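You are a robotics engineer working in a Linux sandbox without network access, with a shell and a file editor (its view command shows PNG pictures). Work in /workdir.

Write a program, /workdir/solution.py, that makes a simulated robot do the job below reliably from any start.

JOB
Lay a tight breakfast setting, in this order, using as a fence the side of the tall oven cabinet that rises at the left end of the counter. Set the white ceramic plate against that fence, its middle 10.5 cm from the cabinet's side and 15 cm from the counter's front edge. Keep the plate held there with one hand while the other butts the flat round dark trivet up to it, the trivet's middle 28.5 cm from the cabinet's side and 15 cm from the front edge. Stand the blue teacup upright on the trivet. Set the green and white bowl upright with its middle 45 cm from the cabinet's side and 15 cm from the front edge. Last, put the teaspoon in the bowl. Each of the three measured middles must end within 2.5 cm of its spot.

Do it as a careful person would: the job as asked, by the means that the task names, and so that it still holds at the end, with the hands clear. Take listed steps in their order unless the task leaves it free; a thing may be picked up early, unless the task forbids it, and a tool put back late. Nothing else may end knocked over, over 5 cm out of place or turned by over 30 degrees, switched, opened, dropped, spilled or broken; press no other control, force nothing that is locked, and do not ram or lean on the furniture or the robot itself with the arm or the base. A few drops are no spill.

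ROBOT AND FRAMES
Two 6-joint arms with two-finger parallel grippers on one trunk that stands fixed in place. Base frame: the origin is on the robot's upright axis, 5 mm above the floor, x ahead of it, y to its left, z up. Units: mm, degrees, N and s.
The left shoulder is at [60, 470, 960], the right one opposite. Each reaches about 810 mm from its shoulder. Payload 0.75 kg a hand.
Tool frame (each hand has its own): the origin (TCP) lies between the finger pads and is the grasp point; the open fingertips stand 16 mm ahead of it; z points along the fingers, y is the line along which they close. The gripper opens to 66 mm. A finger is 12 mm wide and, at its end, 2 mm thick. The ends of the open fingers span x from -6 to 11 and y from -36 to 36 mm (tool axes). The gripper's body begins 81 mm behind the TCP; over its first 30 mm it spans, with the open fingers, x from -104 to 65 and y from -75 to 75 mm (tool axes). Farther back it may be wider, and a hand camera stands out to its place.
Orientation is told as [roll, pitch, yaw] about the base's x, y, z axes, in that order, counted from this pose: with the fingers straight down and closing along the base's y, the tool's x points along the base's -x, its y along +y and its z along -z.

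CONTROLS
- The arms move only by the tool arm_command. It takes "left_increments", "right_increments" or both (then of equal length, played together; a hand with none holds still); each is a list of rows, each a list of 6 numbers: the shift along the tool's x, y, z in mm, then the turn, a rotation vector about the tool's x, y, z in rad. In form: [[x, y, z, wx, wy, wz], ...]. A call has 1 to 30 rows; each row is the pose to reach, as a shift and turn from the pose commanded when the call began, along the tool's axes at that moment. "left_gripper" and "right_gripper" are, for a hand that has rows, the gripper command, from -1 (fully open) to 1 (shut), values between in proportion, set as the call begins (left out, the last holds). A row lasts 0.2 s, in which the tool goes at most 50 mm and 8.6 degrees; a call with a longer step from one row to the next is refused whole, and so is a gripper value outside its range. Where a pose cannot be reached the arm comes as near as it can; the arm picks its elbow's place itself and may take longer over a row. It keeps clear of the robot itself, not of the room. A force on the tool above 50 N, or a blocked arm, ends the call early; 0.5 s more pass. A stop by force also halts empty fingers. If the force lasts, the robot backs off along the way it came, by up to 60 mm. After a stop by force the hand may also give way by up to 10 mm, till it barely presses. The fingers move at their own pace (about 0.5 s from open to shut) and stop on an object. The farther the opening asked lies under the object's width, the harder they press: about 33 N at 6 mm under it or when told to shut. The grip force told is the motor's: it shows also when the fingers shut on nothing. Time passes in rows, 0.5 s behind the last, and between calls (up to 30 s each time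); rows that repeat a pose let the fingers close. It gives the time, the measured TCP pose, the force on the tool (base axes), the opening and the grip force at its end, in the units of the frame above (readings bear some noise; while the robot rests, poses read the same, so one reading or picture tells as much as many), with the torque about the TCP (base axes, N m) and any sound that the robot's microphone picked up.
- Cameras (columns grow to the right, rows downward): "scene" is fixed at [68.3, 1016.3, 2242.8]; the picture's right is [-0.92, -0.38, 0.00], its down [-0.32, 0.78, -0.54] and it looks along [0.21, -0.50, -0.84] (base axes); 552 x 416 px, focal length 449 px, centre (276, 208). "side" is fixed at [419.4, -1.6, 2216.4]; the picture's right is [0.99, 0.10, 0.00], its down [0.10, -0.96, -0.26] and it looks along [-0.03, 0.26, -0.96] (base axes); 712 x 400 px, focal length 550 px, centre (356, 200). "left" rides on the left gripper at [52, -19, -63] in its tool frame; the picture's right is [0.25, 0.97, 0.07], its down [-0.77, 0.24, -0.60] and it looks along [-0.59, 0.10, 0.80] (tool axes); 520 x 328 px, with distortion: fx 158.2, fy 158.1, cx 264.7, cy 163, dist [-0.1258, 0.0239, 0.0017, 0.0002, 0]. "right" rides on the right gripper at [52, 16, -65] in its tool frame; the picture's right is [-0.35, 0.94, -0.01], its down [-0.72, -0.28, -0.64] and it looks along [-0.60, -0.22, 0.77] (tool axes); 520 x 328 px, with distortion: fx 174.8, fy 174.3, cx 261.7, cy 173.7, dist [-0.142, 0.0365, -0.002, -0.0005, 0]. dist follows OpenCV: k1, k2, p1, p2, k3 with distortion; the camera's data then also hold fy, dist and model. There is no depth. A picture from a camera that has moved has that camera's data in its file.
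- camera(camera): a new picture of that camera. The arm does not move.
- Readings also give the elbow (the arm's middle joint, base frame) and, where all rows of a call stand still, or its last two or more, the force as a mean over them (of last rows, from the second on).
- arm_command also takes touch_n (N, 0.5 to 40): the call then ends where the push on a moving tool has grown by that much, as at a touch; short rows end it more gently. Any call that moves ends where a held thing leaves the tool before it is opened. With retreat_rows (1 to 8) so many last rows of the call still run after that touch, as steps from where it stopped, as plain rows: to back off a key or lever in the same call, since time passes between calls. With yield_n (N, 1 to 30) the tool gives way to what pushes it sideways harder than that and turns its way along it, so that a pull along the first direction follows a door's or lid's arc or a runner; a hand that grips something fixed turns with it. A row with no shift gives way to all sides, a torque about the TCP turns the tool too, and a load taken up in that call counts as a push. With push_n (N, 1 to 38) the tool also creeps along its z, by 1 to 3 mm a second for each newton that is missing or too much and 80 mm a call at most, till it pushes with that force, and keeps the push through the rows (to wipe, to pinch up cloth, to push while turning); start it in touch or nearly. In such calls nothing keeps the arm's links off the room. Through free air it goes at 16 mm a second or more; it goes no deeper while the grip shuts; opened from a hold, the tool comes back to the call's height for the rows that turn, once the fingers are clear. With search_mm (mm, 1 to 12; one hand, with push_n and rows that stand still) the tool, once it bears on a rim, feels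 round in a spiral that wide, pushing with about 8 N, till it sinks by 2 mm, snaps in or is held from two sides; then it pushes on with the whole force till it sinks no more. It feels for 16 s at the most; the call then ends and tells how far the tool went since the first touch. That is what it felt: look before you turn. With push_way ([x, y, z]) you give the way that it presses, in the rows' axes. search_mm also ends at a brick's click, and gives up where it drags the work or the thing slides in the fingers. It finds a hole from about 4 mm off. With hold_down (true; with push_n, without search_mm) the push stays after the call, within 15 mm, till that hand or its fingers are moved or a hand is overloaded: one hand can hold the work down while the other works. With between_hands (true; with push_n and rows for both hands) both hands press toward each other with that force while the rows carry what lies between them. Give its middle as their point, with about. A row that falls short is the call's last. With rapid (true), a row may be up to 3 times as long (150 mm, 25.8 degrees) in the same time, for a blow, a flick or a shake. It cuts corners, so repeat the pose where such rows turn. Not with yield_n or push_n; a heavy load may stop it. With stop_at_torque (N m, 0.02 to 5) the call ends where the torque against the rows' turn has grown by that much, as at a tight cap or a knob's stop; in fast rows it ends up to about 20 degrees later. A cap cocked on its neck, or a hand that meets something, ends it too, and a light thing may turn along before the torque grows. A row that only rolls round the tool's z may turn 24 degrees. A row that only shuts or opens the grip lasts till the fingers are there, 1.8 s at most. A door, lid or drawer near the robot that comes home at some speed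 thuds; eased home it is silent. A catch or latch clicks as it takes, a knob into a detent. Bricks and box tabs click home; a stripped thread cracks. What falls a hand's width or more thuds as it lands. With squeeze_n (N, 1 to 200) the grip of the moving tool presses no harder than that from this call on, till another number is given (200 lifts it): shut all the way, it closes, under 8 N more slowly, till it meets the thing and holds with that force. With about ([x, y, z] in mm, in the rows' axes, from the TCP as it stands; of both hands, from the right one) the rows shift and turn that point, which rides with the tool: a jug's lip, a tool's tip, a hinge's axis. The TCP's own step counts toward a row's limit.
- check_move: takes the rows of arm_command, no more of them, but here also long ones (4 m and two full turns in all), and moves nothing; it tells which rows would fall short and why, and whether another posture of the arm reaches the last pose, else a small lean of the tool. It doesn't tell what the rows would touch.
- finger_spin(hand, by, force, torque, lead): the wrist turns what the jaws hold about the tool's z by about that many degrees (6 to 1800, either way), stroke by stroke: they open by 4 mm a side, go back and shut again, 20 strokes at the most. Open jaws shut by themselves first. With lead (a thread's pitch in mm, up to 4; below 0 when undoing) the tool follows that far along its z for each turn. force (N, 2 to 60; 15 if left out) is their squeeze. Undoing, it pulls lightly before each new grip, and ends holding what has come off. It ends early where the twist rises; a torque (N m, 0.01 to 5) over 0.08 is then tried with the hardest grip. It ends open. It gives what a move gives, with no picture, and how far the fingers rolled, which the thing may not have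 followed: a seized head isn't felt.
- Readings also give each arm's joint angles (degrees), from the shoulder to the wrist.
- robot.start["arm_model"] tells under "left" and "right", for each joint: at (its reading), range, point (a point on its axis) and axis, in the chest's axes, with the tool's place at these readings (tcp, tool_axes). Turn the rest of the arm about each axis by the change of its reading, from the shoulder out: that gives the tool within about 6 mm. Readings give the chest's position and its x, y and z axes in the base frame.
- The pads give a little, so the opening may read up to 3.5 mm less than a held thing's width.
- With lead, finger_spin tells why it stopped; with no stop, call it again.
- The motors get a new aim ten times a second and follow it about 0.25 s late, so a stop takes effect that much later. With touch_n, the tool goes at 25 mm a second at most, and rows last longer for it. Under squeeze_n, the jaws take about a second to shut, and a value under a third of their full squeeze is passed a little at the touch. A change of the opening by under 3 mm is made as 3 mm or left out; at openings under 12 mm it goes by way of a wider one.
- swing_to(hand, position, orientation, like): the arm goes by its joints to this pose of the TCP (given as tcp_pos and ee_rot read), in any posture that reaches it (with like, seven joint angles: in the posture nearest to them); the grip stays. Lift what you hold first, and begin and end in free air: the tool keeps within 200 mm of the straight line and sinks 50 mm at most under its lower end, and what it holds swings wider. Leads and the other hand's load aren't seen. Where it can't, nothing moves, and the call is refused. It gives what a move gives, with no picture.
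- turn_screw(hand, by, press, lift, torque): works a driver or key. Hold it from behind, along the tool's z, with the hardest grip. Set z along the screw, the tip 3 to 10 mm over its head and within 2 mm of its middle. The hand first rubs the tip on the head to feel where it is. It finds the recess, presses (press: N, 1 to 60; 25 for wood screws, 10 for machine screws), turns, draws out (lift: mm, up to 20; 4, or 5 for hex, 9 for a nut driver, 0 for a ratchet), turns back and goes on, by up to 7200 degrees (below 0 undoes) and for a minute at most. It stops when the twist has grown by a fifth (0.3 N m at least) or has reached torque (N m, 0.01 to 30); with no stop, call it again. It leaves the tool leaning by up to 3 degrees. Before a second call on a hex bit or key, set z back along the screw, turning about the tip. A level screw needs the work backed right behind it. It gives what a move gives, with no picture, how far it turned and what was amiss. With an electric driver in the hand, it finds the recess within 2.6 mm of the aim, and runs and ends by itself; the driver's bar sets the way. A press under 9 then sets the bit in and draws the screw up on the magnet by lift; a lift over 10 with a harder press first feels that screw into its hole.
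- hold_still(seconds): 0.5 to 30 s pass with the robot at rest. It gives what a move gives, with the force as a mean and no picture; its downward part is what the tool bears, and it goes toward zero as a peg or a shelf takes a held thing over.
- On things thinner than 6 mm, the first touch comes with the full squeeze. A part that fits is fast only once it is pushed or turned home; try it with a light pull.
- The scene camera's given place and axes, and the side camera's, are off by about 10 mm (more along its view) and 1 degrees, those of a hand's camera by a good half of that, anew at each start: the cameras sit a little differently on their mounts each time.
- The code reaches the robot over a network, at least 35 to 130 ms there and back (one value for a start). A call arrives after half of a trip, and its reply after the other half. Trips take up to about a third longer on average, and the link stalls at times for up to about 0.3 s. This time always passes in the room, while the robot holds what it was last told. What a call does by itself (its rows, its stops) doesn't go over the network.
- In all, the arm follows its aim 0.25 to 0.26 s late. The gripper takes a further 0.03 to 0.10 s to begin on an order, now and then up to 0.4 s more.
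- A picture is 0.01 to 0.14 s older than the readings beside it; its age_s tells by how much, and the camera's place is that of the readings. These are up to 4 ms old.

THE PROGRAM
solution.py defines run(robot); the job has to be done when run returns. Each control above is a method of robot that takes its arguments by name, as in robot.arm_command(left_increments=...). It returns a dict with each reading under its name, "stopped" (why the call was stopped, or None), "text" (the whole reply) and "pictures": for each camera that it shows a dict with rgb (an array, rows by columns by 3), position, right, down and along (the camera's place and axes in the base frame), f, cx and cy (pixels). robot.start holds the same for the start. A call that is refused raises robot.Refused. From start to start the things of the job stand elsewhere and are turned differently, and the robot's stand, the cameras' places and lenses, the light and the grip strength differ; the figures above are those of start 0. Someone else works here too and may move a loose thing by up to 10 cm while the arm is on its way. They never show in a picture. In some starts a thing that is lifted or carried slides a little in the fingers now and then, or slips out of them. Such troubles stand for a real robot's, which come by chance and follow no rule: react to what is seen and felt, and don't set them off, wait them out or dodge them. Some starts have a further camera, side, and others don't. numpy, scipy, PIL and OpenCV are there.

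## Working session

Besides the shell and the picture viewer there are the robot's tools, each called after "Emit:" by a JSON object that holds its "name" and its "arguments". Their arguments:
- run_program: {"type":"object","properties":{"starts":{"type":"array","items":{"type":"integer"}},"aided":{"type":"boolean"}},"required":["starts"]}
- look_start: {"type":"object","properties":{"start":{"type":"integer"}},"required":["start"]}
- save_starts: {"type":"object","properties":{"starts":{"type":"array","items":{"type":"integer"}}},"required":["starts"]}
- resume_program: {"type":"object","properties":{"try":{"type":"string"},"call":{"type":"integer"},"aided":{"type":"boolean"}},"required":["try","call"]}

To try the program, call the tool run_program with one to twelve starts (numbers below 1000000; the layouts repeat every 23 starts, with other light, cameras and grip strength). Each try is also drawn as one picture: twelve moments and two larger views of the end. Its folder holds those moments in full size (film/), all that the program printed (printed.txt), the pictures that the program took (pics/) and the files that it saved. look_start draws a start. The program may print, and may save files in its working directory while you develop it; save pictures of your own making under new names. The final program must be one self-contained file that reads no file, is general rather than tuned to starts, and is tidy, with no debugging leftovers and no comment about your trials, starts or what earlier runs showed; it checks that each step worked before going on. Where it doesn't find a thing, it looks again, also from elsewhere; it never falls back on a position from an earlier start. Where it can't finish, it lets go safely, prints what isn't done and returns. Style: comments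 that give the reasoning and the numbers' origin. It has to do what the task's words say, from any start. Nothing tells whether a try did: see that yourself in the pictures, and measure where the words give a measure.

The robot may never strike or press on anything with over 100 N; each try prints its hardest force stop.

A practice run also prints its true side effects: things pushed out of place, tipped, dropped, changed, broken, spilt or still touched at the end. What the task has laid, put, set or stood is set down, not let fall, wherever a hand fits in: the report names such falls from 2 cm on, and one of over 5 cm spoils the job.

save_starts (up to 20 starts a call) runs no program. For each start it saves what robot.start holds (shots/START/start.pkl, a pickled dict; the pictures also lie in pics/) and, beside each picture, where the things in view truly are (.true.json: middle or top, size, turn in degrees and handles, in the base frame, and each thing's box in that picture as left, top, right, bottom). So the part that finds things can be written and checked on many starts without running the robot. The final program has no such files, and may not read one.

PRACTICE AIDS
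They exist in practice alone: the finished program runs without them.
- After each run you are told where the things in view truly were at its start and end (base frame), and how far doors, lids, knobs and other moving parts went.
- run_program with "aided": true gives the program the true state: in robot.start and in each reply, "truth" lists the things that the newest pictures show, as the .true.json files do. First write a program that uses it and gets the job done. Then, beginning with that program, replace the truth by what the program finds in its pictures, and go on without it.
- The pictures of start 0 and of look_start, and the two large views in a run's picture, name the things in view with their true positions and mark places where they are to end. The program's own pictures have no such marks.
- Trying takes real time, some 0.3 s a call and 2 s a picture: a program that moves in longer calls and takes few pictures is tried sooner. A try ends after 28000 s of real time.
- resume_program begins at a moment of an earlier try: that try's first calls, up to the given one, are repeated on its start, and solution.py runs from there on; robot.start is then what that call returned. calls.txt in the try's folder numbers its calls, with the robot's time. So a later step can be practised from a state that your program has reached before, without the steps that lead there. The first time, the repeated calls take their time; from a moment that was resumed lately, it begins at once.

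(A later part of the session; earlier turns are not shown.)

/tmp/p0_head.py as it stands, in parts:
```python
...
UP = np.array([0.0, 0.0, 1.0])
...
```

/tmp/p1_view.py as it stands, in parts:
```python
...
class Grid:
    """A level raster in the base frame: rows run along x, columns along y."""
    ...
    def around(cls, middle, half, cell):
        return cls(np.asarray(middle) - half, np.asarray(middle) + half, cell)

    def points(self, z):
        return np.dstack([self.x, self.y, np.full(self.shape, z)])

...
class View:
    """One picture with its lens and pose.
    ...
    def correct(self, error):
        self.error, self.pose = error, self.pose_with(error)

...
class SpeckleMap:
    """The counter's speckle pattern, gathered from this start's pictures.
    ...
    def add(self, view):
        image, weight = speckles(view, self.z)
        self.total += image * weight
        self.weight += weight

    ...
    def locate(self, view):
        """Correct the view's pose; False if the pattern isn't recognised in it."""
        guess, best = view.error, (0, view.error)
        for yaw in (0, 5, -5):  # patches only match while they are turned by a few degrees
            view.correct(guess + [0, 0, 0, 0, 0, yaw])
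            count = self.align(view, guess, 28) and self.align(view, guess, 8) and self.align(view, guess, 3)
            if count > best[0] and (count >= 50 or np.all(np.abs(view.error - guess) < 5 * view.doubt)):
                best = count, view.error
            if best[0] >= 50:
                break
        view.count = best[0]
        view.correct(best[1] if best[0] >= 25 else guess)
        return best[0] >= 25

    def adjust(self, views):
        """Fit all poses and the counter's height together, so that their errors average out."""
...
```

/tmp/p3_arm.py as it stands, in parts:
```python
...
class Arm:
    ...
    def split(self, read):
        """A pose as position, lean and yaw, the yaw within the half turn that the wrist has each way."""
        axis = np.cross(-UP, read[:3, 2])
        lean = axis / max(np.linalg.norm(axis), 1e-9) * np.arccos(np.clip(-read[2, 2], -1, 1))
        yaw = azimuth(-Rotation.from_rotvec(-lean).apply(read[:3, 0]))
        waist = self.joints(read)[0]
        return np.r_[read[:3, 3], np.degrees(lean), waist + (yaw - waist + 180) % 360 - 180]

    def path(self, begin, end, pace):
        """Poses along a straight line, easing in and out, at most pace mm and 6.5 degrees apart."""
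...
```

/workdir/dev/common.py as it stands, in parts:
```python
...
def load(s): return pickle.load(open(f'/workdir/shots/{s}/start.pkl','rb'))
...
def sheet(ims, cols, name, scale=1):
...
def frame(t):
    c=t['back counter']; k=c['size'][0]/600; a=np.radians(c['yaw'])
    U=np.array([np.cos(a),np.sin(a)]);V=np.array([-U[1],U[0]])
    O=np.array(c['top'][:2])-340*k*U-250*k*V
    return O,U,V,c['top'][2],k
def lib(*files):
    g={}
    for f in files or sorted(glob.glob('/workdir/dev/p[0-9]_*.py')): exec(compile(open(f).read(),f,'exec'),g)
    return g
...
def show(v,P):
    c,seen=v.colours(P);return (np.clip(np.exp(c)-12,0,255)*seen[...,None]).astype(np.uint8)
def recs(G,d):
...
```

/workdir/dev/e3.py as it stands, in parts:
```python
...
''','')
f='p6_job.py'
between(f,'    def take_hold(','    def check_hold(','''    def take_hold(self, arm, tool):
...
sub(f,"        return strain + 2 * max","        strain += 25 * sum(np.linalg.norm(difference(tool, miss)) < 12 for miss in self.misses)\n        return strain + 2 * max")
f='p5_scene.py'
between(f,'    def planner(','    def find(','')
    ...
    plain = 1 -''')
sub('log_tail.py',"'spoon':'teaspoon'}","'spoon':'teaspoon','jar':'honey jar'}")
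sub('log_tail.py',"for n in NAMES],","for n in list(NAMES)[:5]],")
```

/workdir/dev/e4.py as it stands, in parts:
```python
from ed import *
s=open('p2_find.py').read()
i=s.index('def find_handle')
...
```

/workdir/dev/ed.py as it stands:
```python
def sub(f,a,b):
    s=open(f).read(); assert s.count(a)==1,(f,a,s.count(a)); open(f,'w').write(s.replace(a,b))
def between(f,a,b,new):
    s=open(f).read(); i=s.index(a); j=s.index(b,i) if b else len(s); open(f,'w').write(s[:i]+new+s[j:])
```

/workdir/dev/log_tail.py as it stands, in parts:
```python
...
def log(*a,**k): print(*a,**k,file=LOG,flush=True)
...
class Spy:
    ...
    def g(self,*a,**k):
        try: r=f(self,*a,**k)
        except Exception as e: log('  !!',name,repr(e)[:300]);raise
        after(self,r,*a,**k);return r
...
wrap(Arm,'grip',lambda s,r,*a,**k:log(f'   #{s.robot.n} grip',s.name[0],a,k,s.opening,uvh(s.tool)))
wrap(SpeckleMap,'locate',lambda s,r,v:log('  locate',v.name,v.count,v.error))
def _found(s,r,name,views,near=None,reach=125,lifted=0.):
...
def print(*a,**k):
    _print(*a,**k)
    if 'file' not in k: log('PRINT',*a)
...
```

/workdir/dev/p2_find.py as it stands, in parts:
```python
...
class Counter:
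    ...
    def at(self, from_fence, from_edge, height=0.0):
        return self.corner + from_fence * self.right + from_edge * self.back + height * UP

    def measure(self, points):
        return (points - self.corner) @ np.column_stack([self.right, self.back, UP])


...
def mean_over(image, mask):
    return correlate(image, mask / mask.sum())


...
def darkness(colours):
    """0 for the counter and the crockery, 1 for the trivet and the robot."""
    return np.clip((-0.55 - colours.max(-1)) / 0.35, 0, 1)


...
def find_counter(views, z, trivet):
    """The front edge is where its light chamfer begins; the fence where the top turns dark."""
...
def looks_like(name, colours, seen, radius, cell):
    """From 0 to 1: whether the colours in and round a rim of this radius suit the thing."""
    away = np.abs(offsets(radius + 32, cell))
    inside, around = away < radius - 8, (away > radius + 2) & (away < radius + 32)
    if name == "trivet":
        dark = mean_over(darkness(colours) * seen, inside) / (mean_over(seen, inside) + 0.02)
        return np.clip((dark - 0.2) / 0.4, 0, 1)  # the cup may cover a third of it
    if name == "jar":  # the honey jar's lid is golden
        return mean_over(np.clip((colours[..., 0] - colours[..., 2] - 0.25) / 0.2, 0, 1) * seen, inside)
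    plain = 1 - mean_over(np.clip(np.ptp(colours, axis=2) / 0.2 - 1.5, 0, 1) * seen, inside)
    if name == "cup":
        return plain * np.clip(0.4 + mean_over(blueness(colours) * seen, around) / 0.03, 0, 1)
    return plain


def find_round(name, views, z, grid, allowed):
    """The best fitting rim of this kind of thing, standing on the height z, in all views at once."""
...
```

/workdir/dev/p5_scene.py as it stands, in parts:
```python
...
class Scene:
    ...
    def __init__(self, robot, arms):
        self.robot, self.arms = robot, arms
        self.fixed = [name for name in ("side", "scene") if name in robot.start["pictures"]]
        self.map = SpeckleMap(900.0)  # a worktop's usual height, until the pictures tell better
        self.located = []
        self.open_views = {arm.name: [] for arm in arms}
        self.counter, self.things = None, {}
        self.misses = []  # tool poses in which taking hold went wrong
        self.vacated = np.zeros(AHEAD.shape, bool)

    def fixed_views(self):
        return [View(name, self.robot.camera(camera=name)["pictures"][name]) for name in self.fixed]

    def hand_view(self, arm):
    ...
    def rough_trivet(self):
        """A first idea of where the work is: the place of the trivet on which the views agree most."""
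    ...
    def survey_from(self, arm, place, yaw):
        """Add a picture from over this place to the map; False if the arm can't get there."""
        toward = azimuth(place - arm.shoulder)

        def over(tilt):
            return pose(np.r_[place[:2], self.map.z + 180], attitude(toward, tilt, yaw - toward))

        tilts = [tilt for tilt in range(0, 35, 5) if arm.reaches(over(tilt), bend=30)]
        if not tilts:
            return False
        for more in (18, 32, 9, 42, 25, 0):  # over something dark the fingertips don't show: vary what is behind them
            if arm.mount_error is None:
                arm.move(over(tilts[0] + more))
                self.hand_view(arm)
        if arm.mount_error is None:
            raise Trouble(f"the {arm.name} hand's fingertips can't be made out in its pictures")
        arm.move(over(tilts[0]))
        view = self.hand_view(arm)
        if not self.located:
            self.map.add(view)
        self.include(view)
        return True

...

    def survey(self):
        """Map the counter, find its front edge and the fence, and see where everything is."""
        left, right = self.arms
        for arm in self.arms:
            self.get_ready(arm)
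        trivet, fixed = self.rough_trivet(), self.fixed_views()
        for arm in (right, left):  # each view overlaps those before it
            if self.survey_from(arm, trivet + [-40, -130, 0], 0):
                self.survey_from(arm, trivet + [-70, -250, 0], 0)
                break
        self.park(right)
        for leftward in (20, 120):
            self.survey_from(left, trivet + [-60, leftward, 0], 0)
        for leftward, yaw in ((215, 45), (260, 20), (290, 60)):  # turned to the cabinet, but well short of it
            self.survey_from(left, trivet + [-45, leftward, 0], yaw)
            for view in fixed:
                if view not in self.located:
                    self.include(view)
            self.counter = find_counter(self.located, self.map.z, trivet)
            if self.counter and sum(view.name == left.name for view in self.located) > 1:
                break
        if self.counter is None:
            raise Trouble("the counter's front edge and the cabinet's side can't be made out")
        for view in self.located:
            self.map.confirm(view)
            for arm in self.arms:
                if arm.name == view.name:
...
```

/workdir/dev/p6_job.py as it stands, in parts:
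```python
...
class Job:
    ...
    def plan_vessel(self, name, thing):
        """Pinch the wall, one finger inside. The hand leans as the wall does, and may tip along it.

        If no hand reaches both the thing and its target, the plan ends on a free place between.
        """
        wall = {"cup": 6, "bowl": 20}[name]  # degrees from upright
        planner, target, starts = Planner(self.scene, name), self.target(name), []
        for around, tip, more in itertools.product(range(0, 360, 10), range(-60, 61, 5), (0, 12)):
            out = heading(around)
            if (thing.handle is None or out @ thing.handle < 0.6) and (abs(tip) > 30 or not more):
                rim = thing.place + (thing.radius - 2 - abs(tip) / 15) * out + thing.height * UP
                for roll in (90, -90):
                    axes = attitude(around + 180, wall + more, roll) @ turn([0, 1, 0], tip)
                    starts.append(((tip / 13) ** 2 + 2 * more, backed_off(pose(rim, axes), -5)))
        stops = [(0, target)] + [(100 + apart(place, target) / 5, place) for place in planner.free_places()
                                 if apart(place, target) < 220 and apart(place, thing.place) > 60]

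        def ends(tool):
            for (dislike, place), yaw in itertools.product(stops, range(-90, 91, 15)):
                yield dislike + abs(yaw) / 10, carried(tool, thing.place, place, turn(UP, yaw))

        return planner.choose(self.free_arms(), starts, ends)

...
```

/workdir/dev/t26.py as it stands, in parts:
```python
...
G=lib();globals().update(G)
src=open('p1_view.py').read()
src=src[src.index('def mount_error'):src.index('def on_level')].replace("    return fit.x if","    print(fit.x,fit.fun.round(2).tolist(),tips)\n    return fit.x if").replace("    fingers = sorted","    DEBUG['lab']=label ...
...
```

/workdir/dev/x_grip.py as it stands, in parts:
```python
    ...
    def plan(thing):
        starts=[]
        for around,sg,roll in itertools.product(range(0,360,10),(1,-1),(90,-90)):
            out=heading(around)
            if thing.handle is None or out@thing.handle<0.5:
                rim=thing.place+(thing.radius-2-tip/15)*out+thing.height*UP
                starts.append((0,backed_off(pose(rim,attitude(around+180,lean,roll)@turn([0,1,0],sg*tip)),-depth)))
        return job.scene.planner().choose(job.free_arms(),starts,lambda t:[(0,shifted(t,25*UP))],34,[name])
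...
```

```bash
cd /workdir/runs; grep -h "find trivet.*HELD" 018*/log.txt 02[34]*/log.txt | sed 's/.*HELD//' | tr '\n' ';' | sed 's/ TRUE//g; s/yaw[^;]*//g'; echo; grep -B12 -m1 "find trivet NO" 024_start9/log.txt | cut -c1-130; head -30 024_start19/log.txt | cut -c1-130
cd /workdir/dev; cat > t50.py <<'E'
from common import *
import sys
G=lib();globals().update(G)
r=recs(G,sys.argv[1])[0];C=r['counter'];g=Grid(C.at(850,-100),C.at(-80,500),2.0)
print(r['z'],frame(r['truth']),C)
ims=[show(v,g.points(r['z']))[::-1,::-1].copy() for v in r['views']]
for v in r['views']: print(v.name,v.error,v.mount[:3,3] if v.on_hand else '')
ims+=[v.rgb.astype(np.uint8) for v in r['views'] if v.on_hand]
sheet(ims,3,'o.png')
E
python3 t50.py 024_start19
```

```text
 [272. 142.] z[ 32. 143.] tilt 22 ; [269. 155.] z[ 43. 107.] tilt 1 ; [272. 151.] z[ 29. 109.] tilt 8 ; [285. 151.] z[ 33. 103.] tilt 3 ; [282. 155.] z[ 42. 105.] tilt 1 ; [286. 158.] z[ 38. 106.] tilt 2 ; [272. 149.] z[ 41. 113.] tilt 4 ; [272. 149.] z[ 22. 122.] tilt 17 ; [276. 153.] z[ 33. 113.] tilt 8 ; [278. 151.] z[ 24. 109.] tilt 11 ; [291. 147.] z[ 41. 112.] tilt 5 ; [287. 153.] z[ 41. 107.] tilt 2 ; [273. 151.] z[ 19. 137.] tilt 27 ; [270. 148.] z[ 41. 103.] tilt 1 ; [272. 148.] z[20. 92.] tilt 5 ; [285. 119.] z[ 24. 112.] tilt 12 ; [271. 151.] z[ 30. 128.] tilt 16 ; [270. 148.] z[ 37. 119.] tilt 10 ; [291. 143.] z[ 42. 113.] tilt 4 ; [279. 151.] z[ 22. 123.] tilt 17 ;
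   #81 grip r (66.0,) {} 66.0 [549.  80. 114.]
   #82 mv r [555.  78.  61.] miss [-1.9  0.5  0.1  0.4  0.2  0.1] J [ 40  38   0  49  -2 100 -44] o 66.0 sag [0.2 0.1 0.1]
  locate right 232 [ 1.1  0.1  2.8 -3.5 -2.7 -0.2]
  find trivet OK 0.76 r72.0 [487.  97.   0.]  TRUE [488. 100.] z[-2. 10.] tilt 0 yaw -84.0
   #86 mv r [563.  78.  15.] miss [-0.6  1.9  1.3  0.5  0.3  0. ] J [ 39  37   0  59  -2  91 -44] o 66.0 sag [ 0.2  0.4 -0.4]
   #87 mv r [563.  78.  18.] miss [ 1.1  3.   1.7  0.9 -0.2  0.1] J [ 39  37   0  59  -2  91 -44] o 66.0 sag [ 0.2  0.4 -0.4]
   #88 mv r [524.  87.  18.] miss [ 3.  -2.2  7.4  0.2 -0.5  0.5] J [ 40  41   0  49   1  92 -42] o 66.0 sag [ 0.2  0.4 -0.4]
   #89 mv r [485.  97.  18.] miss [ 3.2 -0.2  7.8  0.3 -0.4  0.5] J [ 41  44   0  44   7  88 -41] o 66.0 sag [ 0.2  0.4 -0.4]
   #90 mv r [446. 107.  17.] miss [-1.1  1.  10.   0.4 -0.4  0.4] J [ 41  43   0  47  14  77 -42] o 66.0 sag [ 0.2  0.4 -0.4]
   #91 mv r [406. 116.  17.] miss [ 2.1 -1.4  7.4  0.2 -0.4  0.1] J [ 41  43   0  52  25  63 -47] o 66.0 sag [ 0.2  0.4 -0.4]
   #92 mv r [367. 126.  17.] miss [-1.2  2.2  1.4 -0.2  0.3  0.3] J [ 41  44   0  57  42  48 -59] o 66.0 sag [ 0.2  0.4 -0.4]
  locate right 59 [-7.   1.6 -6.7 -3.4 -1.6  1.4]
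  find trivet NO 0.16 r72.0 [419. 113.   0.]  TRUE [477. 106.] z[-2. 10.] tilt 0 yaw -87.0
PRINT noside
   #1 mv l [ 150.  642. 1157.] miss [-0.7  2.9 -1.  -0.3 -0.2  0. ] J [-78 -44   0 112  14  88 -75] o 66.1 sag [0. 0. 0.]
   #2 mv l [ 150.  642. 1130.] miss [ 2.9 -0.2 -1.4 -0.2 -0.1 -0.3] J [ -62  -29    0  104    0  105 -142] o 66.1 sag [-0.7 -0.3  
   #3 mv l [ 175.  470. 1130.] miss [ 1.7 -0.2 -0.2  0.3 -0.1 -0.4] J [  1 -43   0 112   0 112 -80] o 66.1 sag [-0.3 -0.4 -0.1]
   #4 mv l [ 175.  250. 1150.] miss [ 0.1  2.  -2.7  0.8 -0.1 -0.1] J [ 63 -19   0  92  -1 107   7] o 66.1 sag [ 0.1 -0.6 -0. ]
   #5 grip l (66.0,) {} 66.1 [ 175.  252. 1147.]
   #6 mv r [ 175. -250. 1150.] miss [-1.4 -1.9  0.2 -0.  -0.2 -0.4] J [ 63 -19   0  92   0 107   8] o 66.1 sag [0. 0. 0.]
   #7 grip r (66.0,) {} 66.1 [ 174. -252. 1150.]
   #9 mv l [ 175.  250. 1150.] miss [ 1.5  0.7 -0.8  0.6 -0.3  0.3] J [ 62 -18   0  92  -1 107   8] o 66.1 sag [ 0.2 -0.5 -0.4]
   #12 mv r [ 175. -250. 1150.] miss [ 0.8  0.3 -0.6 -0.1 -0.2 -0.4] J [ 62 -18   0  92   0 107   8] o 66.1 sag [-0.2  0.3 -0.2]
   #16 mv r [ 408. -320. 1080.] miss [ 0.5 -0.6 -1.1  0.1  0.6 -0.2] J [23 -8  0 97  0 73 23] o 66.1 sag [-0.2  0.2 -0.2]
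   #19 mv r [ 408. -320. 1080.] miss [-1.9 -0.5 -0.4  0.2  0.7 -0.1] J [ 23 -16   0 109   1  56  23] o 66.1 sag [-0.   0.  -0.1]
   #22 mv r [ 408. -320. 1080.] miss [ 0.8  1.5 -0.9  0.5 -0.2  0.3] J [23 -2  0 90  0 83 23] o 66.1 sag [ 0.1  0.  -0. ]
   #25 mv r [ 408. -320. 1080.] miss [ 0.7  1.5 -0.4  0.5 -0.4  0.2] J [23  4  0 82  0 94 23] o 66.1 sag [ 0.2  0.1 -0.2]
  locate right 303 [ 0. -0. -0. -0.  0. -0.]
   #28 mv r [ 378. -440. 1080.] miss [-1.1 -0.6  0.3  0.8  0.1 -0. ] J [ 5 -8  0 95  1 93  5] o 66.1 sag [ 0.2  0.1 -0.3]
  locate right 104 [-11.3 -13.   -3.1   0.2   0.4   0.9]
   #31 mv r [ 377. -441. 1090.] miss [ 1.4  2.3  1.3  0.5 -0.6  0.3] J [ 5 -8  0 93  1 94  4] o 66.1 sag [ 0.5  0.3 -0.4]
   #32 mv r [ 175. -250. 1150.] miss [-1.7  3.1 -1.8  0.1 -0.3  0.7] J [ 63 -18   0  92   0 106   7] o 66.1 sag [ 0.5  0.3 -0.4]
   #33 mv l [ 403.   25. 1105.] miss [ 1.7  2.4 -0.6  0.7 -0.3  0. ] J [52 13  0 74  0 50 97] o 66.1 sag [ 0.2 -0.7 -0.4]
   #36 mv l [ 403.   25. 1105.] miss [-0.1  1.4 -1.1  0.7 -0.1  0.1] J [52  7  0 90 -1 27 98] o 66.1 sag [ 0.2 -0.7 -0.3]
   #39 mv l [ 403.   25. 1105.] miss [ 1.6  2.3 -0.6  0.2 -0.4  0.2] J [52 27  0 46  0 82 97] o 66.1 sag [ 0.2 -0.6 -0.3]
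  locate left 36 [-2.5  7.3  0.6 -2.2  1.7  2.9]
  locate scene 45 [ 22.  -17.9  -0.8   1.1   0.   -1. ]
   #42 mv l [ 403.   70. 1104.] miss [ 2.5 -0.6  0.5 -0.  -0.5  0.2] J [49 28  0 43  0 94 69] o 66.1 sag [ 0.1 -0.4 -0.8]
  locate left 187 [-7.6  1.4 -5.1 -0.4  0.4  4.2]
  find trivet OK 0.62 r72.0 [512. 118.   0.]  TRUE [535. 110.] z[-2. 10.] tilt 0 yaw 177.0
  find plate OK 0.50 r101.0 [289. 163.   0.]  TRUE [299. 151.] z[ 0. 20.] tilt 0 yaw -89.0
  find bowl OK 0.72 r77.0 [734.  99.   0.]  TRUE [757. 106.] z[ 0. 70.] tilt 0 yaw -22.0
  find cup OK 0.40 r40.0 [473. 313.   0.] 170 TRUE [482. 297.] z[ 0. 62.] tilt 0 yaw 173.0
923.9186399418629 (array([307.1, 390.6]), array([ 0., -1.]), array([1., 0.]), 924.0, 1.0) Counter(corner=array([271.8, 362.2, 923.9]), right=array([ 0.1, -1. ,  0. ]), back=array([ 1. ,  0.1, -0. ]))
right [ 3.5  3.8  2.  -2.1 -2.   3. ] [ 37.1  14.9 -53.7]
right [ 3.5  1.9  2.3 -2.9 -1.3  3.1] [ 37.3  15.  -53.7]
left [-4.1 -4.2 -1.9  1.2 -0.6  4.6] [ 56.5  -6.6 -66.2]
scene [19.1  6.9  3.2  0.6  0.4 -0.6] 
left [-8.6 -3.6 -3.3  1.3 -0.6  4.8] [ 56.7  -6.6 -66.7]
```

View /workdir/dev/o.png

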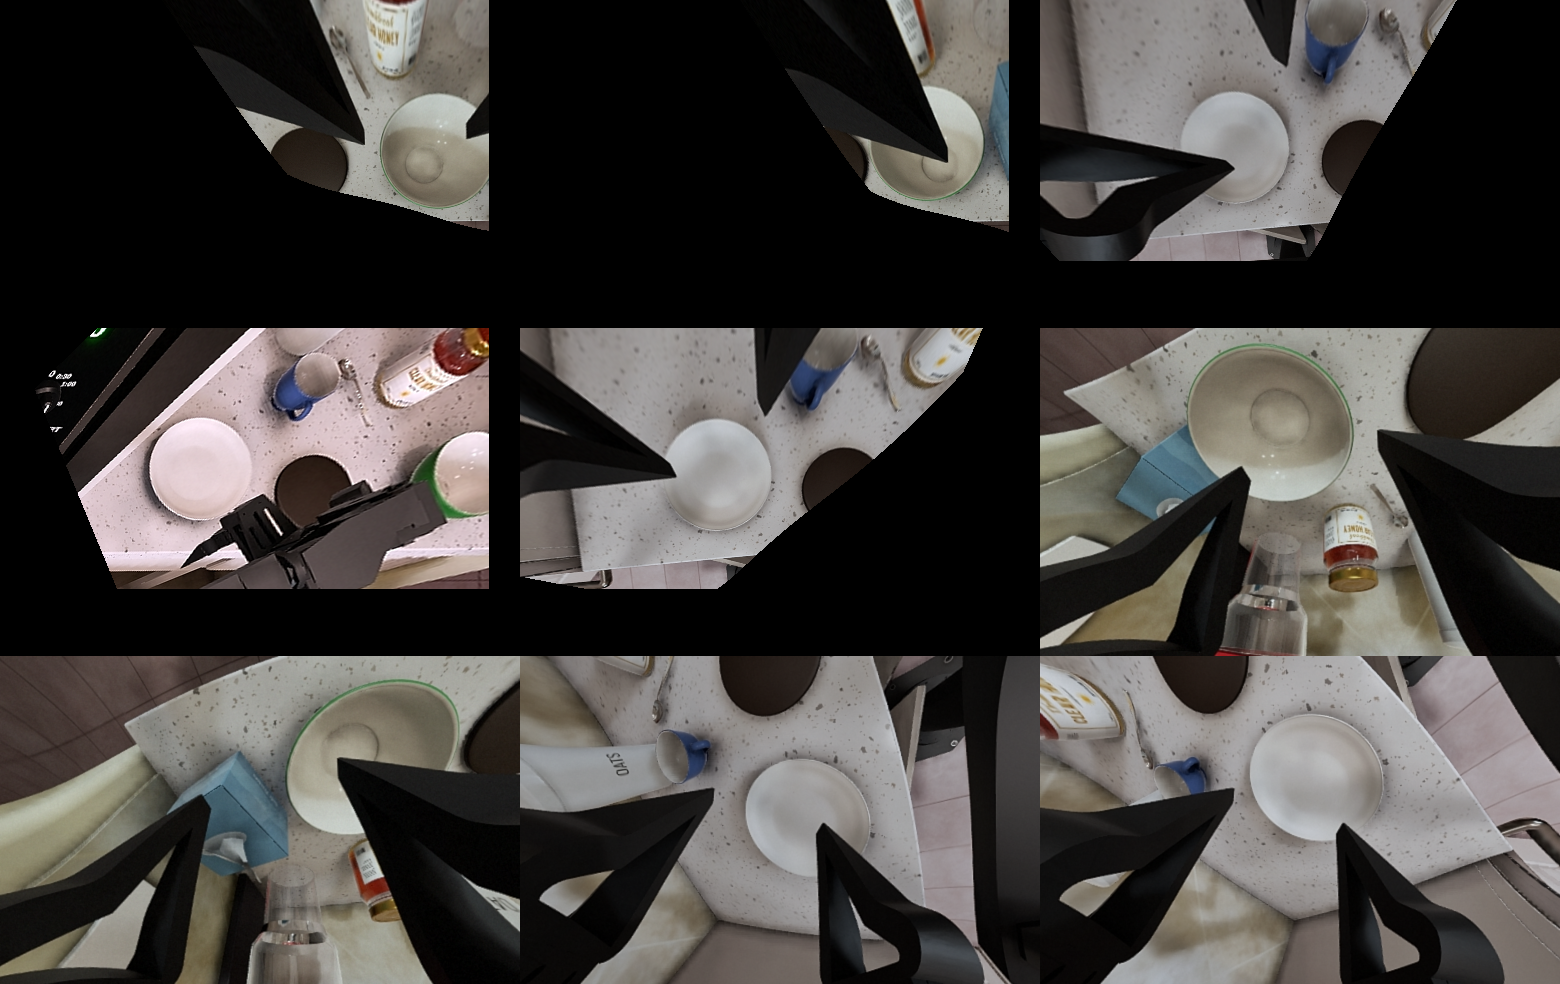

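```bash
cd /workdir/dev; cat > mksv.py <<'E'
from common import *
import os
out={}
for d in sorted(os.listdir('/workdir/runs')):
    f=f'/workdir/runs/{d}/rec.pkl'
    if d<'014' or not os.path.exists(f): continue
    R=pickle.load(open(f,'rb'))
    if R and R[0]['truth'] and len(R[0]['views'])>3: out[d.split('_')[1]]=(d,R[0])
pickle.dump(list(out.values()),open('sv.pkl','wb'));print(len(out))
E
python3 mksv.py
cat > t51.py <<'E'
from common import *
import sys,time
cv2.setNumThreads(1)
G=lib();globals().update(G)
def mk(x):
    v=View.__new__(View);v.__dict__.update(x);v.rgb=v.rgb.astype(np.float32);v.correct(np.zeros(6));return v
for k,(d,r) in enumerate(pickle.load(open('sv.pkl','rb'))):
    if k%2!=int(sys.argv[1]): continue
    t0=time.time();vs=[mk(x) for x in r['views'] if x['name']!='side'];M=SpeckleMap(900.);loc=[];pend=[v for v in vs if not v.on_hand];o=''
    for v in vs:
        if not v.on_hand: continue
        if not loc: M.add(v);loc.append(v);continue
        pend.append(v)
        while pend:
            for p in pend: p.correct(np.zeros(6));M.locate(p)
            o+='('+' '.join(f'{p.name[0]}{p.count}' for p in pend)+')'
            b=max(pend,key=lambda p:p.count)
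            if b.count<25: break
            pend.remove(b);loc.append(b);M.adjust(loc)
    T=r['truth'];O,U,V,z,kk=frame(T);C=find_counter(loc,M.z,np.array(T['round trivet']['centre']));e=''
    for n,tn in(('plate','side plate'),('trivet','round trivet'),('bowl','cereal bowl')):
        c=np.array(T[tn]['centre']);t=find_round(n,loc,M.z,Grid.around(c,170,2.),1.0)
        e+=f" {(C.measure(t.place)[:2]-[(c[:2]-O)@U,(c[:2]-O)@V]).round() if C else None}{t.score:.2f}"
    print(d[4:],o,f'dz {M.z-z:.0f}',e,f'{time.time()-t0:.0f}s',flush=True)
E
export OMP_NUM_THREADS=1 OPENBLAS_NUM_THREADS=1; (python3 t51.py 0 > a.txt &  python3 t51.py 1 > b.txt; wait); cat a.txt b.txt
```

```text
21
start1 (s145 r131)(r137)(l187)(l152) dz -3  [-8. -4.]0.61 [ -7. -10.]0.77 [ -4. -10.]0.74 8s
start2 (s84 l167)(s87)(r180) dz 4  [-2. -3.]0.73 [ 1. -3.]0.83 [-4. -1.]0.72 6s
start15 (s94 r113)(s175)(l197)(l147) dz -3  [5. 3.]0.66 [10. -2.]0.71 [ 8. -8.]0.73 8s
start3 (s186 r88)(r147)(l216)(l142) dz 4  [-5. -0.]0.75 [-5. -1.]0.86 [-12.  -3.]0.76 8s
start5 (s200 l210)(s184)(l178) dz -2  [-3. -3.]0.71 [-7. -7.]0.73 [-4. -6.]0.66 6s
start8 (s107 r94)(r121)(l215)(l187) dz -0  [ 2. -5.]0.69 [ 6. -7.]0.79 [ 1. -7.]0.76 8s
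start6 (s53 r122)(s60)(l217)(l217)(l203) dz -3  [ 1. -0.]0.70 [ 4. -3.]0.75 [ 1. -0.]0.74 11s
start14 (s58 l115)(s81)(l136)(l161)(l189) dz 0  [-0. -1.]0.68 [ 2. -4.]0.86 [ 1. -2.]0.76 11s
start19 (s83 r104)(s67)(l133)(l245) dz 2  [ 1. -7.]0.70 [ -2. -13.]0.70 [  2. -10.]0.73 8s
start21 (s175 r131)(r150)(l225)(l161) dz -1  [ 0. -3.]0.62 [ 2. -4.]0.66 [ 2. -3.]0.72 8s
start9 (s79 r106)(s143)(l202)(l242) dz 3  [-4. -1.]0.72 [-3. -4.]0.83 [-10.  -3.]0.75 8s
start16 (s223 l185)(l231)(l174) dz -3  [1. 3.]0.64 [3. 2.]0.76 [5. 8.]0.58 6s
start12 (s215 r147)(r164)(l193)(l245) dz -0  [ 2. -0.]0.72 [ 1. -3.]0.78 [ 5. -2.]0.69 8s
start18 (s150 r116)(r126)(l211)(l175) dz -5  [5. 3.]0.67 [11. -1.]0.72 [12.  1.]0.75 8s
start4 (s145 r109)(r101)(l176)(l158) dz -1  [2. 2.]0.67 [ 8. -2.]0.81 [ 8. -2.]0.74 8s
start7 (s116 r97)(r125)(l214)(l203) dz 0  [-3.  4.]0.64 [-5.  1.]0.70 [-4. -0.]0.72 8s
start11 (s145 r124)(r117)(l140)(l196) dz -1  [-1. -2.]0.64 [-0. -5.]0.78 [-4. -5.]0.76 8s
start13 (s110 r143)(s146)(l156)(l186) dz -3  [2. 3.]0.71 [7. 2.]0.67 [5. 5.]0.73 8s
start17 (s57 l89)(s91)(l165)(l187)(l182) dz 2  [-1. -1.]0.66 [ 0. -3.]0.63 [-3.  2.]0.68 11s
start20 (s144 r88)(r111)(l230)(l197) dz -1  [-2.  1.]0.78 [-2. -1.]0.82 [-3.  1.]0.79 8s
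start22 (s175 r128)(r141)(l201)(l209) dz 0  [-5.  4.]0.65 [-5.  1.]0.79 [-4.  2.]0.73 8s
```

```bash
cd /workdir/dev; python3 - <<'E'
from ed import *
sub('p1_view.py','''"""Correct the view's pose; False if the pattern isn't recognised in it."""''','''"""Correct the view's pose; gives the number of patches that agree, 0 if they are too few."""''')
sub('p1_view.py','''        view.count = best[0]
        view.correct(best[1] if best[0] >= 25 else guess)
        return best[0] >= 25
''','''        count, error = best if best[0] >= 25 else (0, guess)
        view.correct(error)
        return count
''')
sub('log_tail.py','v.name,v.count,v.error','v.name,r,v.error')
between('p5_scene.py','        view = self.hand_view(arm)\n        if not self.located:','    def survey(self):','''        self.include(self.hand_view(arm))
        return True

    def include(self, view):
        """Add this view and any waiting ones to the map, the best match first: a poor one would bend it."""
        if not self.located:
            self.map.add(view)
            self.located.append(view)
            return
        self.waiting.append(view)
        while self.waiting:
            for view in self.waiting:
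                view.correct(np.zeros(6))
            counts = [self.map.locate(view) for view in self.waiting]
            if max(counts) < 40:
                break
            self.located.append(self.waiting.pop(np.argmax(counts)))
            self.map.adjust(self.located)

''')
sub('p5_scene.py','        self.located = []\n','        self.located, self.waiting = [], []  # the survey\'s views that are in the map, and that are not yet\n')
sub('p5_scene.py','trivet, fixed = self.rough_trivet(), self.fixed_views()','trivet, self.waiting = self.rough_trivet(), self.fixed_views()')
sub('p5_scene.py','''            for view in fixed:
                if view not in self.located:
                    self.include(view)
''','')
sub('p2_find.py','''        return plain * np.clip(0.4 + mean_over(blueness''','''        light = 1 - mean_over(darkness(colours) * seen, inside) ** 2
        return plain * light * np.clip(0.4 + mean_over(blueness''')
E
cat > t52.py <<'E'
import re,glob,numpy as np
for f in sorted(glob.glob('/workdir/runs/01[568]*/log.txt')+glob.glob('/workdir/runs/02[3-9]*/log.txt')+glob.glob('/workdir/runs/03*/log.txt')):
    L=open(f).read().split('\n');os=[]
    for l in L:
        if l.startswith('  plan'): plan=l
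        if 'find cup OK' in l: fc=l
        if 'grip' in l and '(0,)' in l: os=[re.search(r'} ([\d.]+)',l)[1]];gz=l.split('[')[-1]
        m=re.search(r' o ([\d.]+)',l)
        if m: os.append(m[1])
        if 'find trivet' in l and 'HELD' in l:
            a=[np.array(x.replace(',',' ').split(),float) for x in re.findall(r'array\(\[(.*?)\]\)',plan)]
            c=np.array(re.search(r'\[(.*?)\]',fc)[1].split(),float)
            print(f[14:25],plan.split()[2][0],'lean %.0f'%np.hypot(*a[1][:2]),'grip',(np.array(gz[:-1].split(),float)-c),'o',os[0],os[1],os[-1],l.split('HELD')[1].split(']')[-1][:9])
E
python3 t52.py | sort -k4n
```

```text
015_start5/ l lean 8 grip [ -8. -37.  54.] o 2.6 2.6 2.6  tilt 3 y
024_start14 l lean 16 grip [ 17. -35.  56.] o 2.4 2.4 2.4  tilt 1 y
024_start17 l lean 21 grip [-13. -37.  54.] o 3.9 2.6 2.6  tilt 5 y
016_start12 r lean 26 grip [-24. -32.  57.] o 4.3 4.3 2.9  tilt 14 
015_start8/ l lean 30 grip [-32.  23.  56.] o 3.1 3.1 3.1  tilt 1 y
018_start12 r lean 30 grip [-23. -32.  57.] o 4.5 4.5 4.5  tilt 1 y
023_start7/ l lean 35 grip [-34.  16.  56.] o 3.5 3.5 3.5  tilt 5 y
015_start3/ r lean 40 grip [-20. -31.  59.] o 4.9 4.9 4.9  tilt 3 y
016_start3/ r lean 40 grip [-20. -32.  58.] o 4.7 4.7 2.6  tilt 10 
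023_start3/ r lean 40 grip [-21. -33.  60.] o 4.7 4.7 4.4  tilt 8 y
018_start8/ l lean 45 grip [-30.  22.  57.] o 4.3 4.3 4.3  tilt 1 y
024_start19 r lean 45 grip [-29. -24.  60.] o 7.0 7.0 6.7  tilt 12 
015_start7/ l lean 46 grip [-27.  19.  56.] o 5.2 5.2 5.2  tilt 1 y
023_start4/ r lean 46 grip [-21. -32.  57.] o 5.1 5.1 4.8  tilt 11 
024_start22 r lean 46 grip [-23. -31.  57.] o 4.9 4.9 4.9  tilt 10 
024_start7/ l lean 46 grip [-32.  14.  57.] o 3.5 3.5 3.5  tilt 4 y
016_start11 l lean 50 grip [-37.   6.  59.] o 5.1 4.8 4.8  tilt 1 y
023_start11 l lean 50 grip [-36.   6.  59.] o 4.5 4.5 4.5  tilt 2 y
015_start15 r lean 55 grip [-28. -23.  58.] o 6.8 6.5 6.5  tilt 1 y
018_start6/ l lean 55 grip [ 21. -29.  63.] o 5.4 5.4 5.4  tilt 3 y
023_start15 r lean 55 grip [-28. -23.  60.] o 6.8 6.8 6.5  tilt 4 y
016_start18 r lean 60 grip [-13. -30.  58.] o 9.0 8.5 7.8  tilt 2 y
018_start18 r lean 60 grip [-15. -34.  59.] o 7.6 7.3 7.0  tilt 8 y
023_start18 r lean 60 grip [-16. -35.  60.] o 7.4 7.1 5.7  tilt 17 
024_start11 l lean 60 grip [-34.   0.  58.] o 8.0 7.7 7.7  tilt 2 y
024_start13 r lean 60 grip [-22. -30.  61.] o 4.3 3.9 3.1  tilt 27 
024_start21 r lean 60 grip [-21. -29.  60.] o 6.9 6.7 5.3  tilt 16 
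024_start9/ r lean 60 grip [-22. -30.  63.] o 3.8 3.6 3.6  tilt 17 
018_start1/ r lean 62 grip [34.  9. 57.] o 4.6 4.6 4.3  tilt 22 
```

```bash
cd /workdir/dev; python3 - <<'E'
from ed import *
sub('p6_job.py','''                rim = thing.place + (thing.radius - 2 - abs(tip) / 15) * out + thing.height * UP
''','''                # Tipped fingers cut across the wall's curve, and must go lower to get as much of it.
                rim = thing.place + (thing.radius - 2) * out + thing.height * UP - abs(tip) / 15 * (out + UP)
''')
s=open('t51.py').read()
s=s.replace("p.correct(np.zeros(6));M.locate(p)","p.correct(np.zeros(6));p.count=M.locate(p)").replace("if k%2!=int(sys.argv[1]): continue","if (d.split('start')[1] not in sys.argv[2:]) if sys.argv[2:] else k%2!=int(sys.argv[1]): continue")
s+='''    if sys.argv[2:]:
        u,v=np.meshgrid(np.arange(-50,900,1.),np.arange(35,-35,-.7));Pt=C.corner+u[...,None]*C.right+v[...,None]*C.back
        for w in loc:
            im=show(w,Pt).copy();im[50,::8]=(255,0,0);im[::4,50]=(255,0,0);ims.append(im)
        sheet(ims,1,'o.png')
'''
s=s.replace("def mk","ims=[]\ndef mk")
open('t51.py','w').write(s)
E
python3 t51.py 0 1 19
```

```text
start1 (s145 r131)(r137)(l187)(l152) dz -3  [-8. -4.]0.61 [ -7. -10.]0.77 [ -4. -10.]0.74 8s
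start19 (s83 r104)(s67)(l133)(l245) dz 2  [ 1. -7.]0.70 [ -2. -13.]0.70 [  2. -10.]0.73 7s
```

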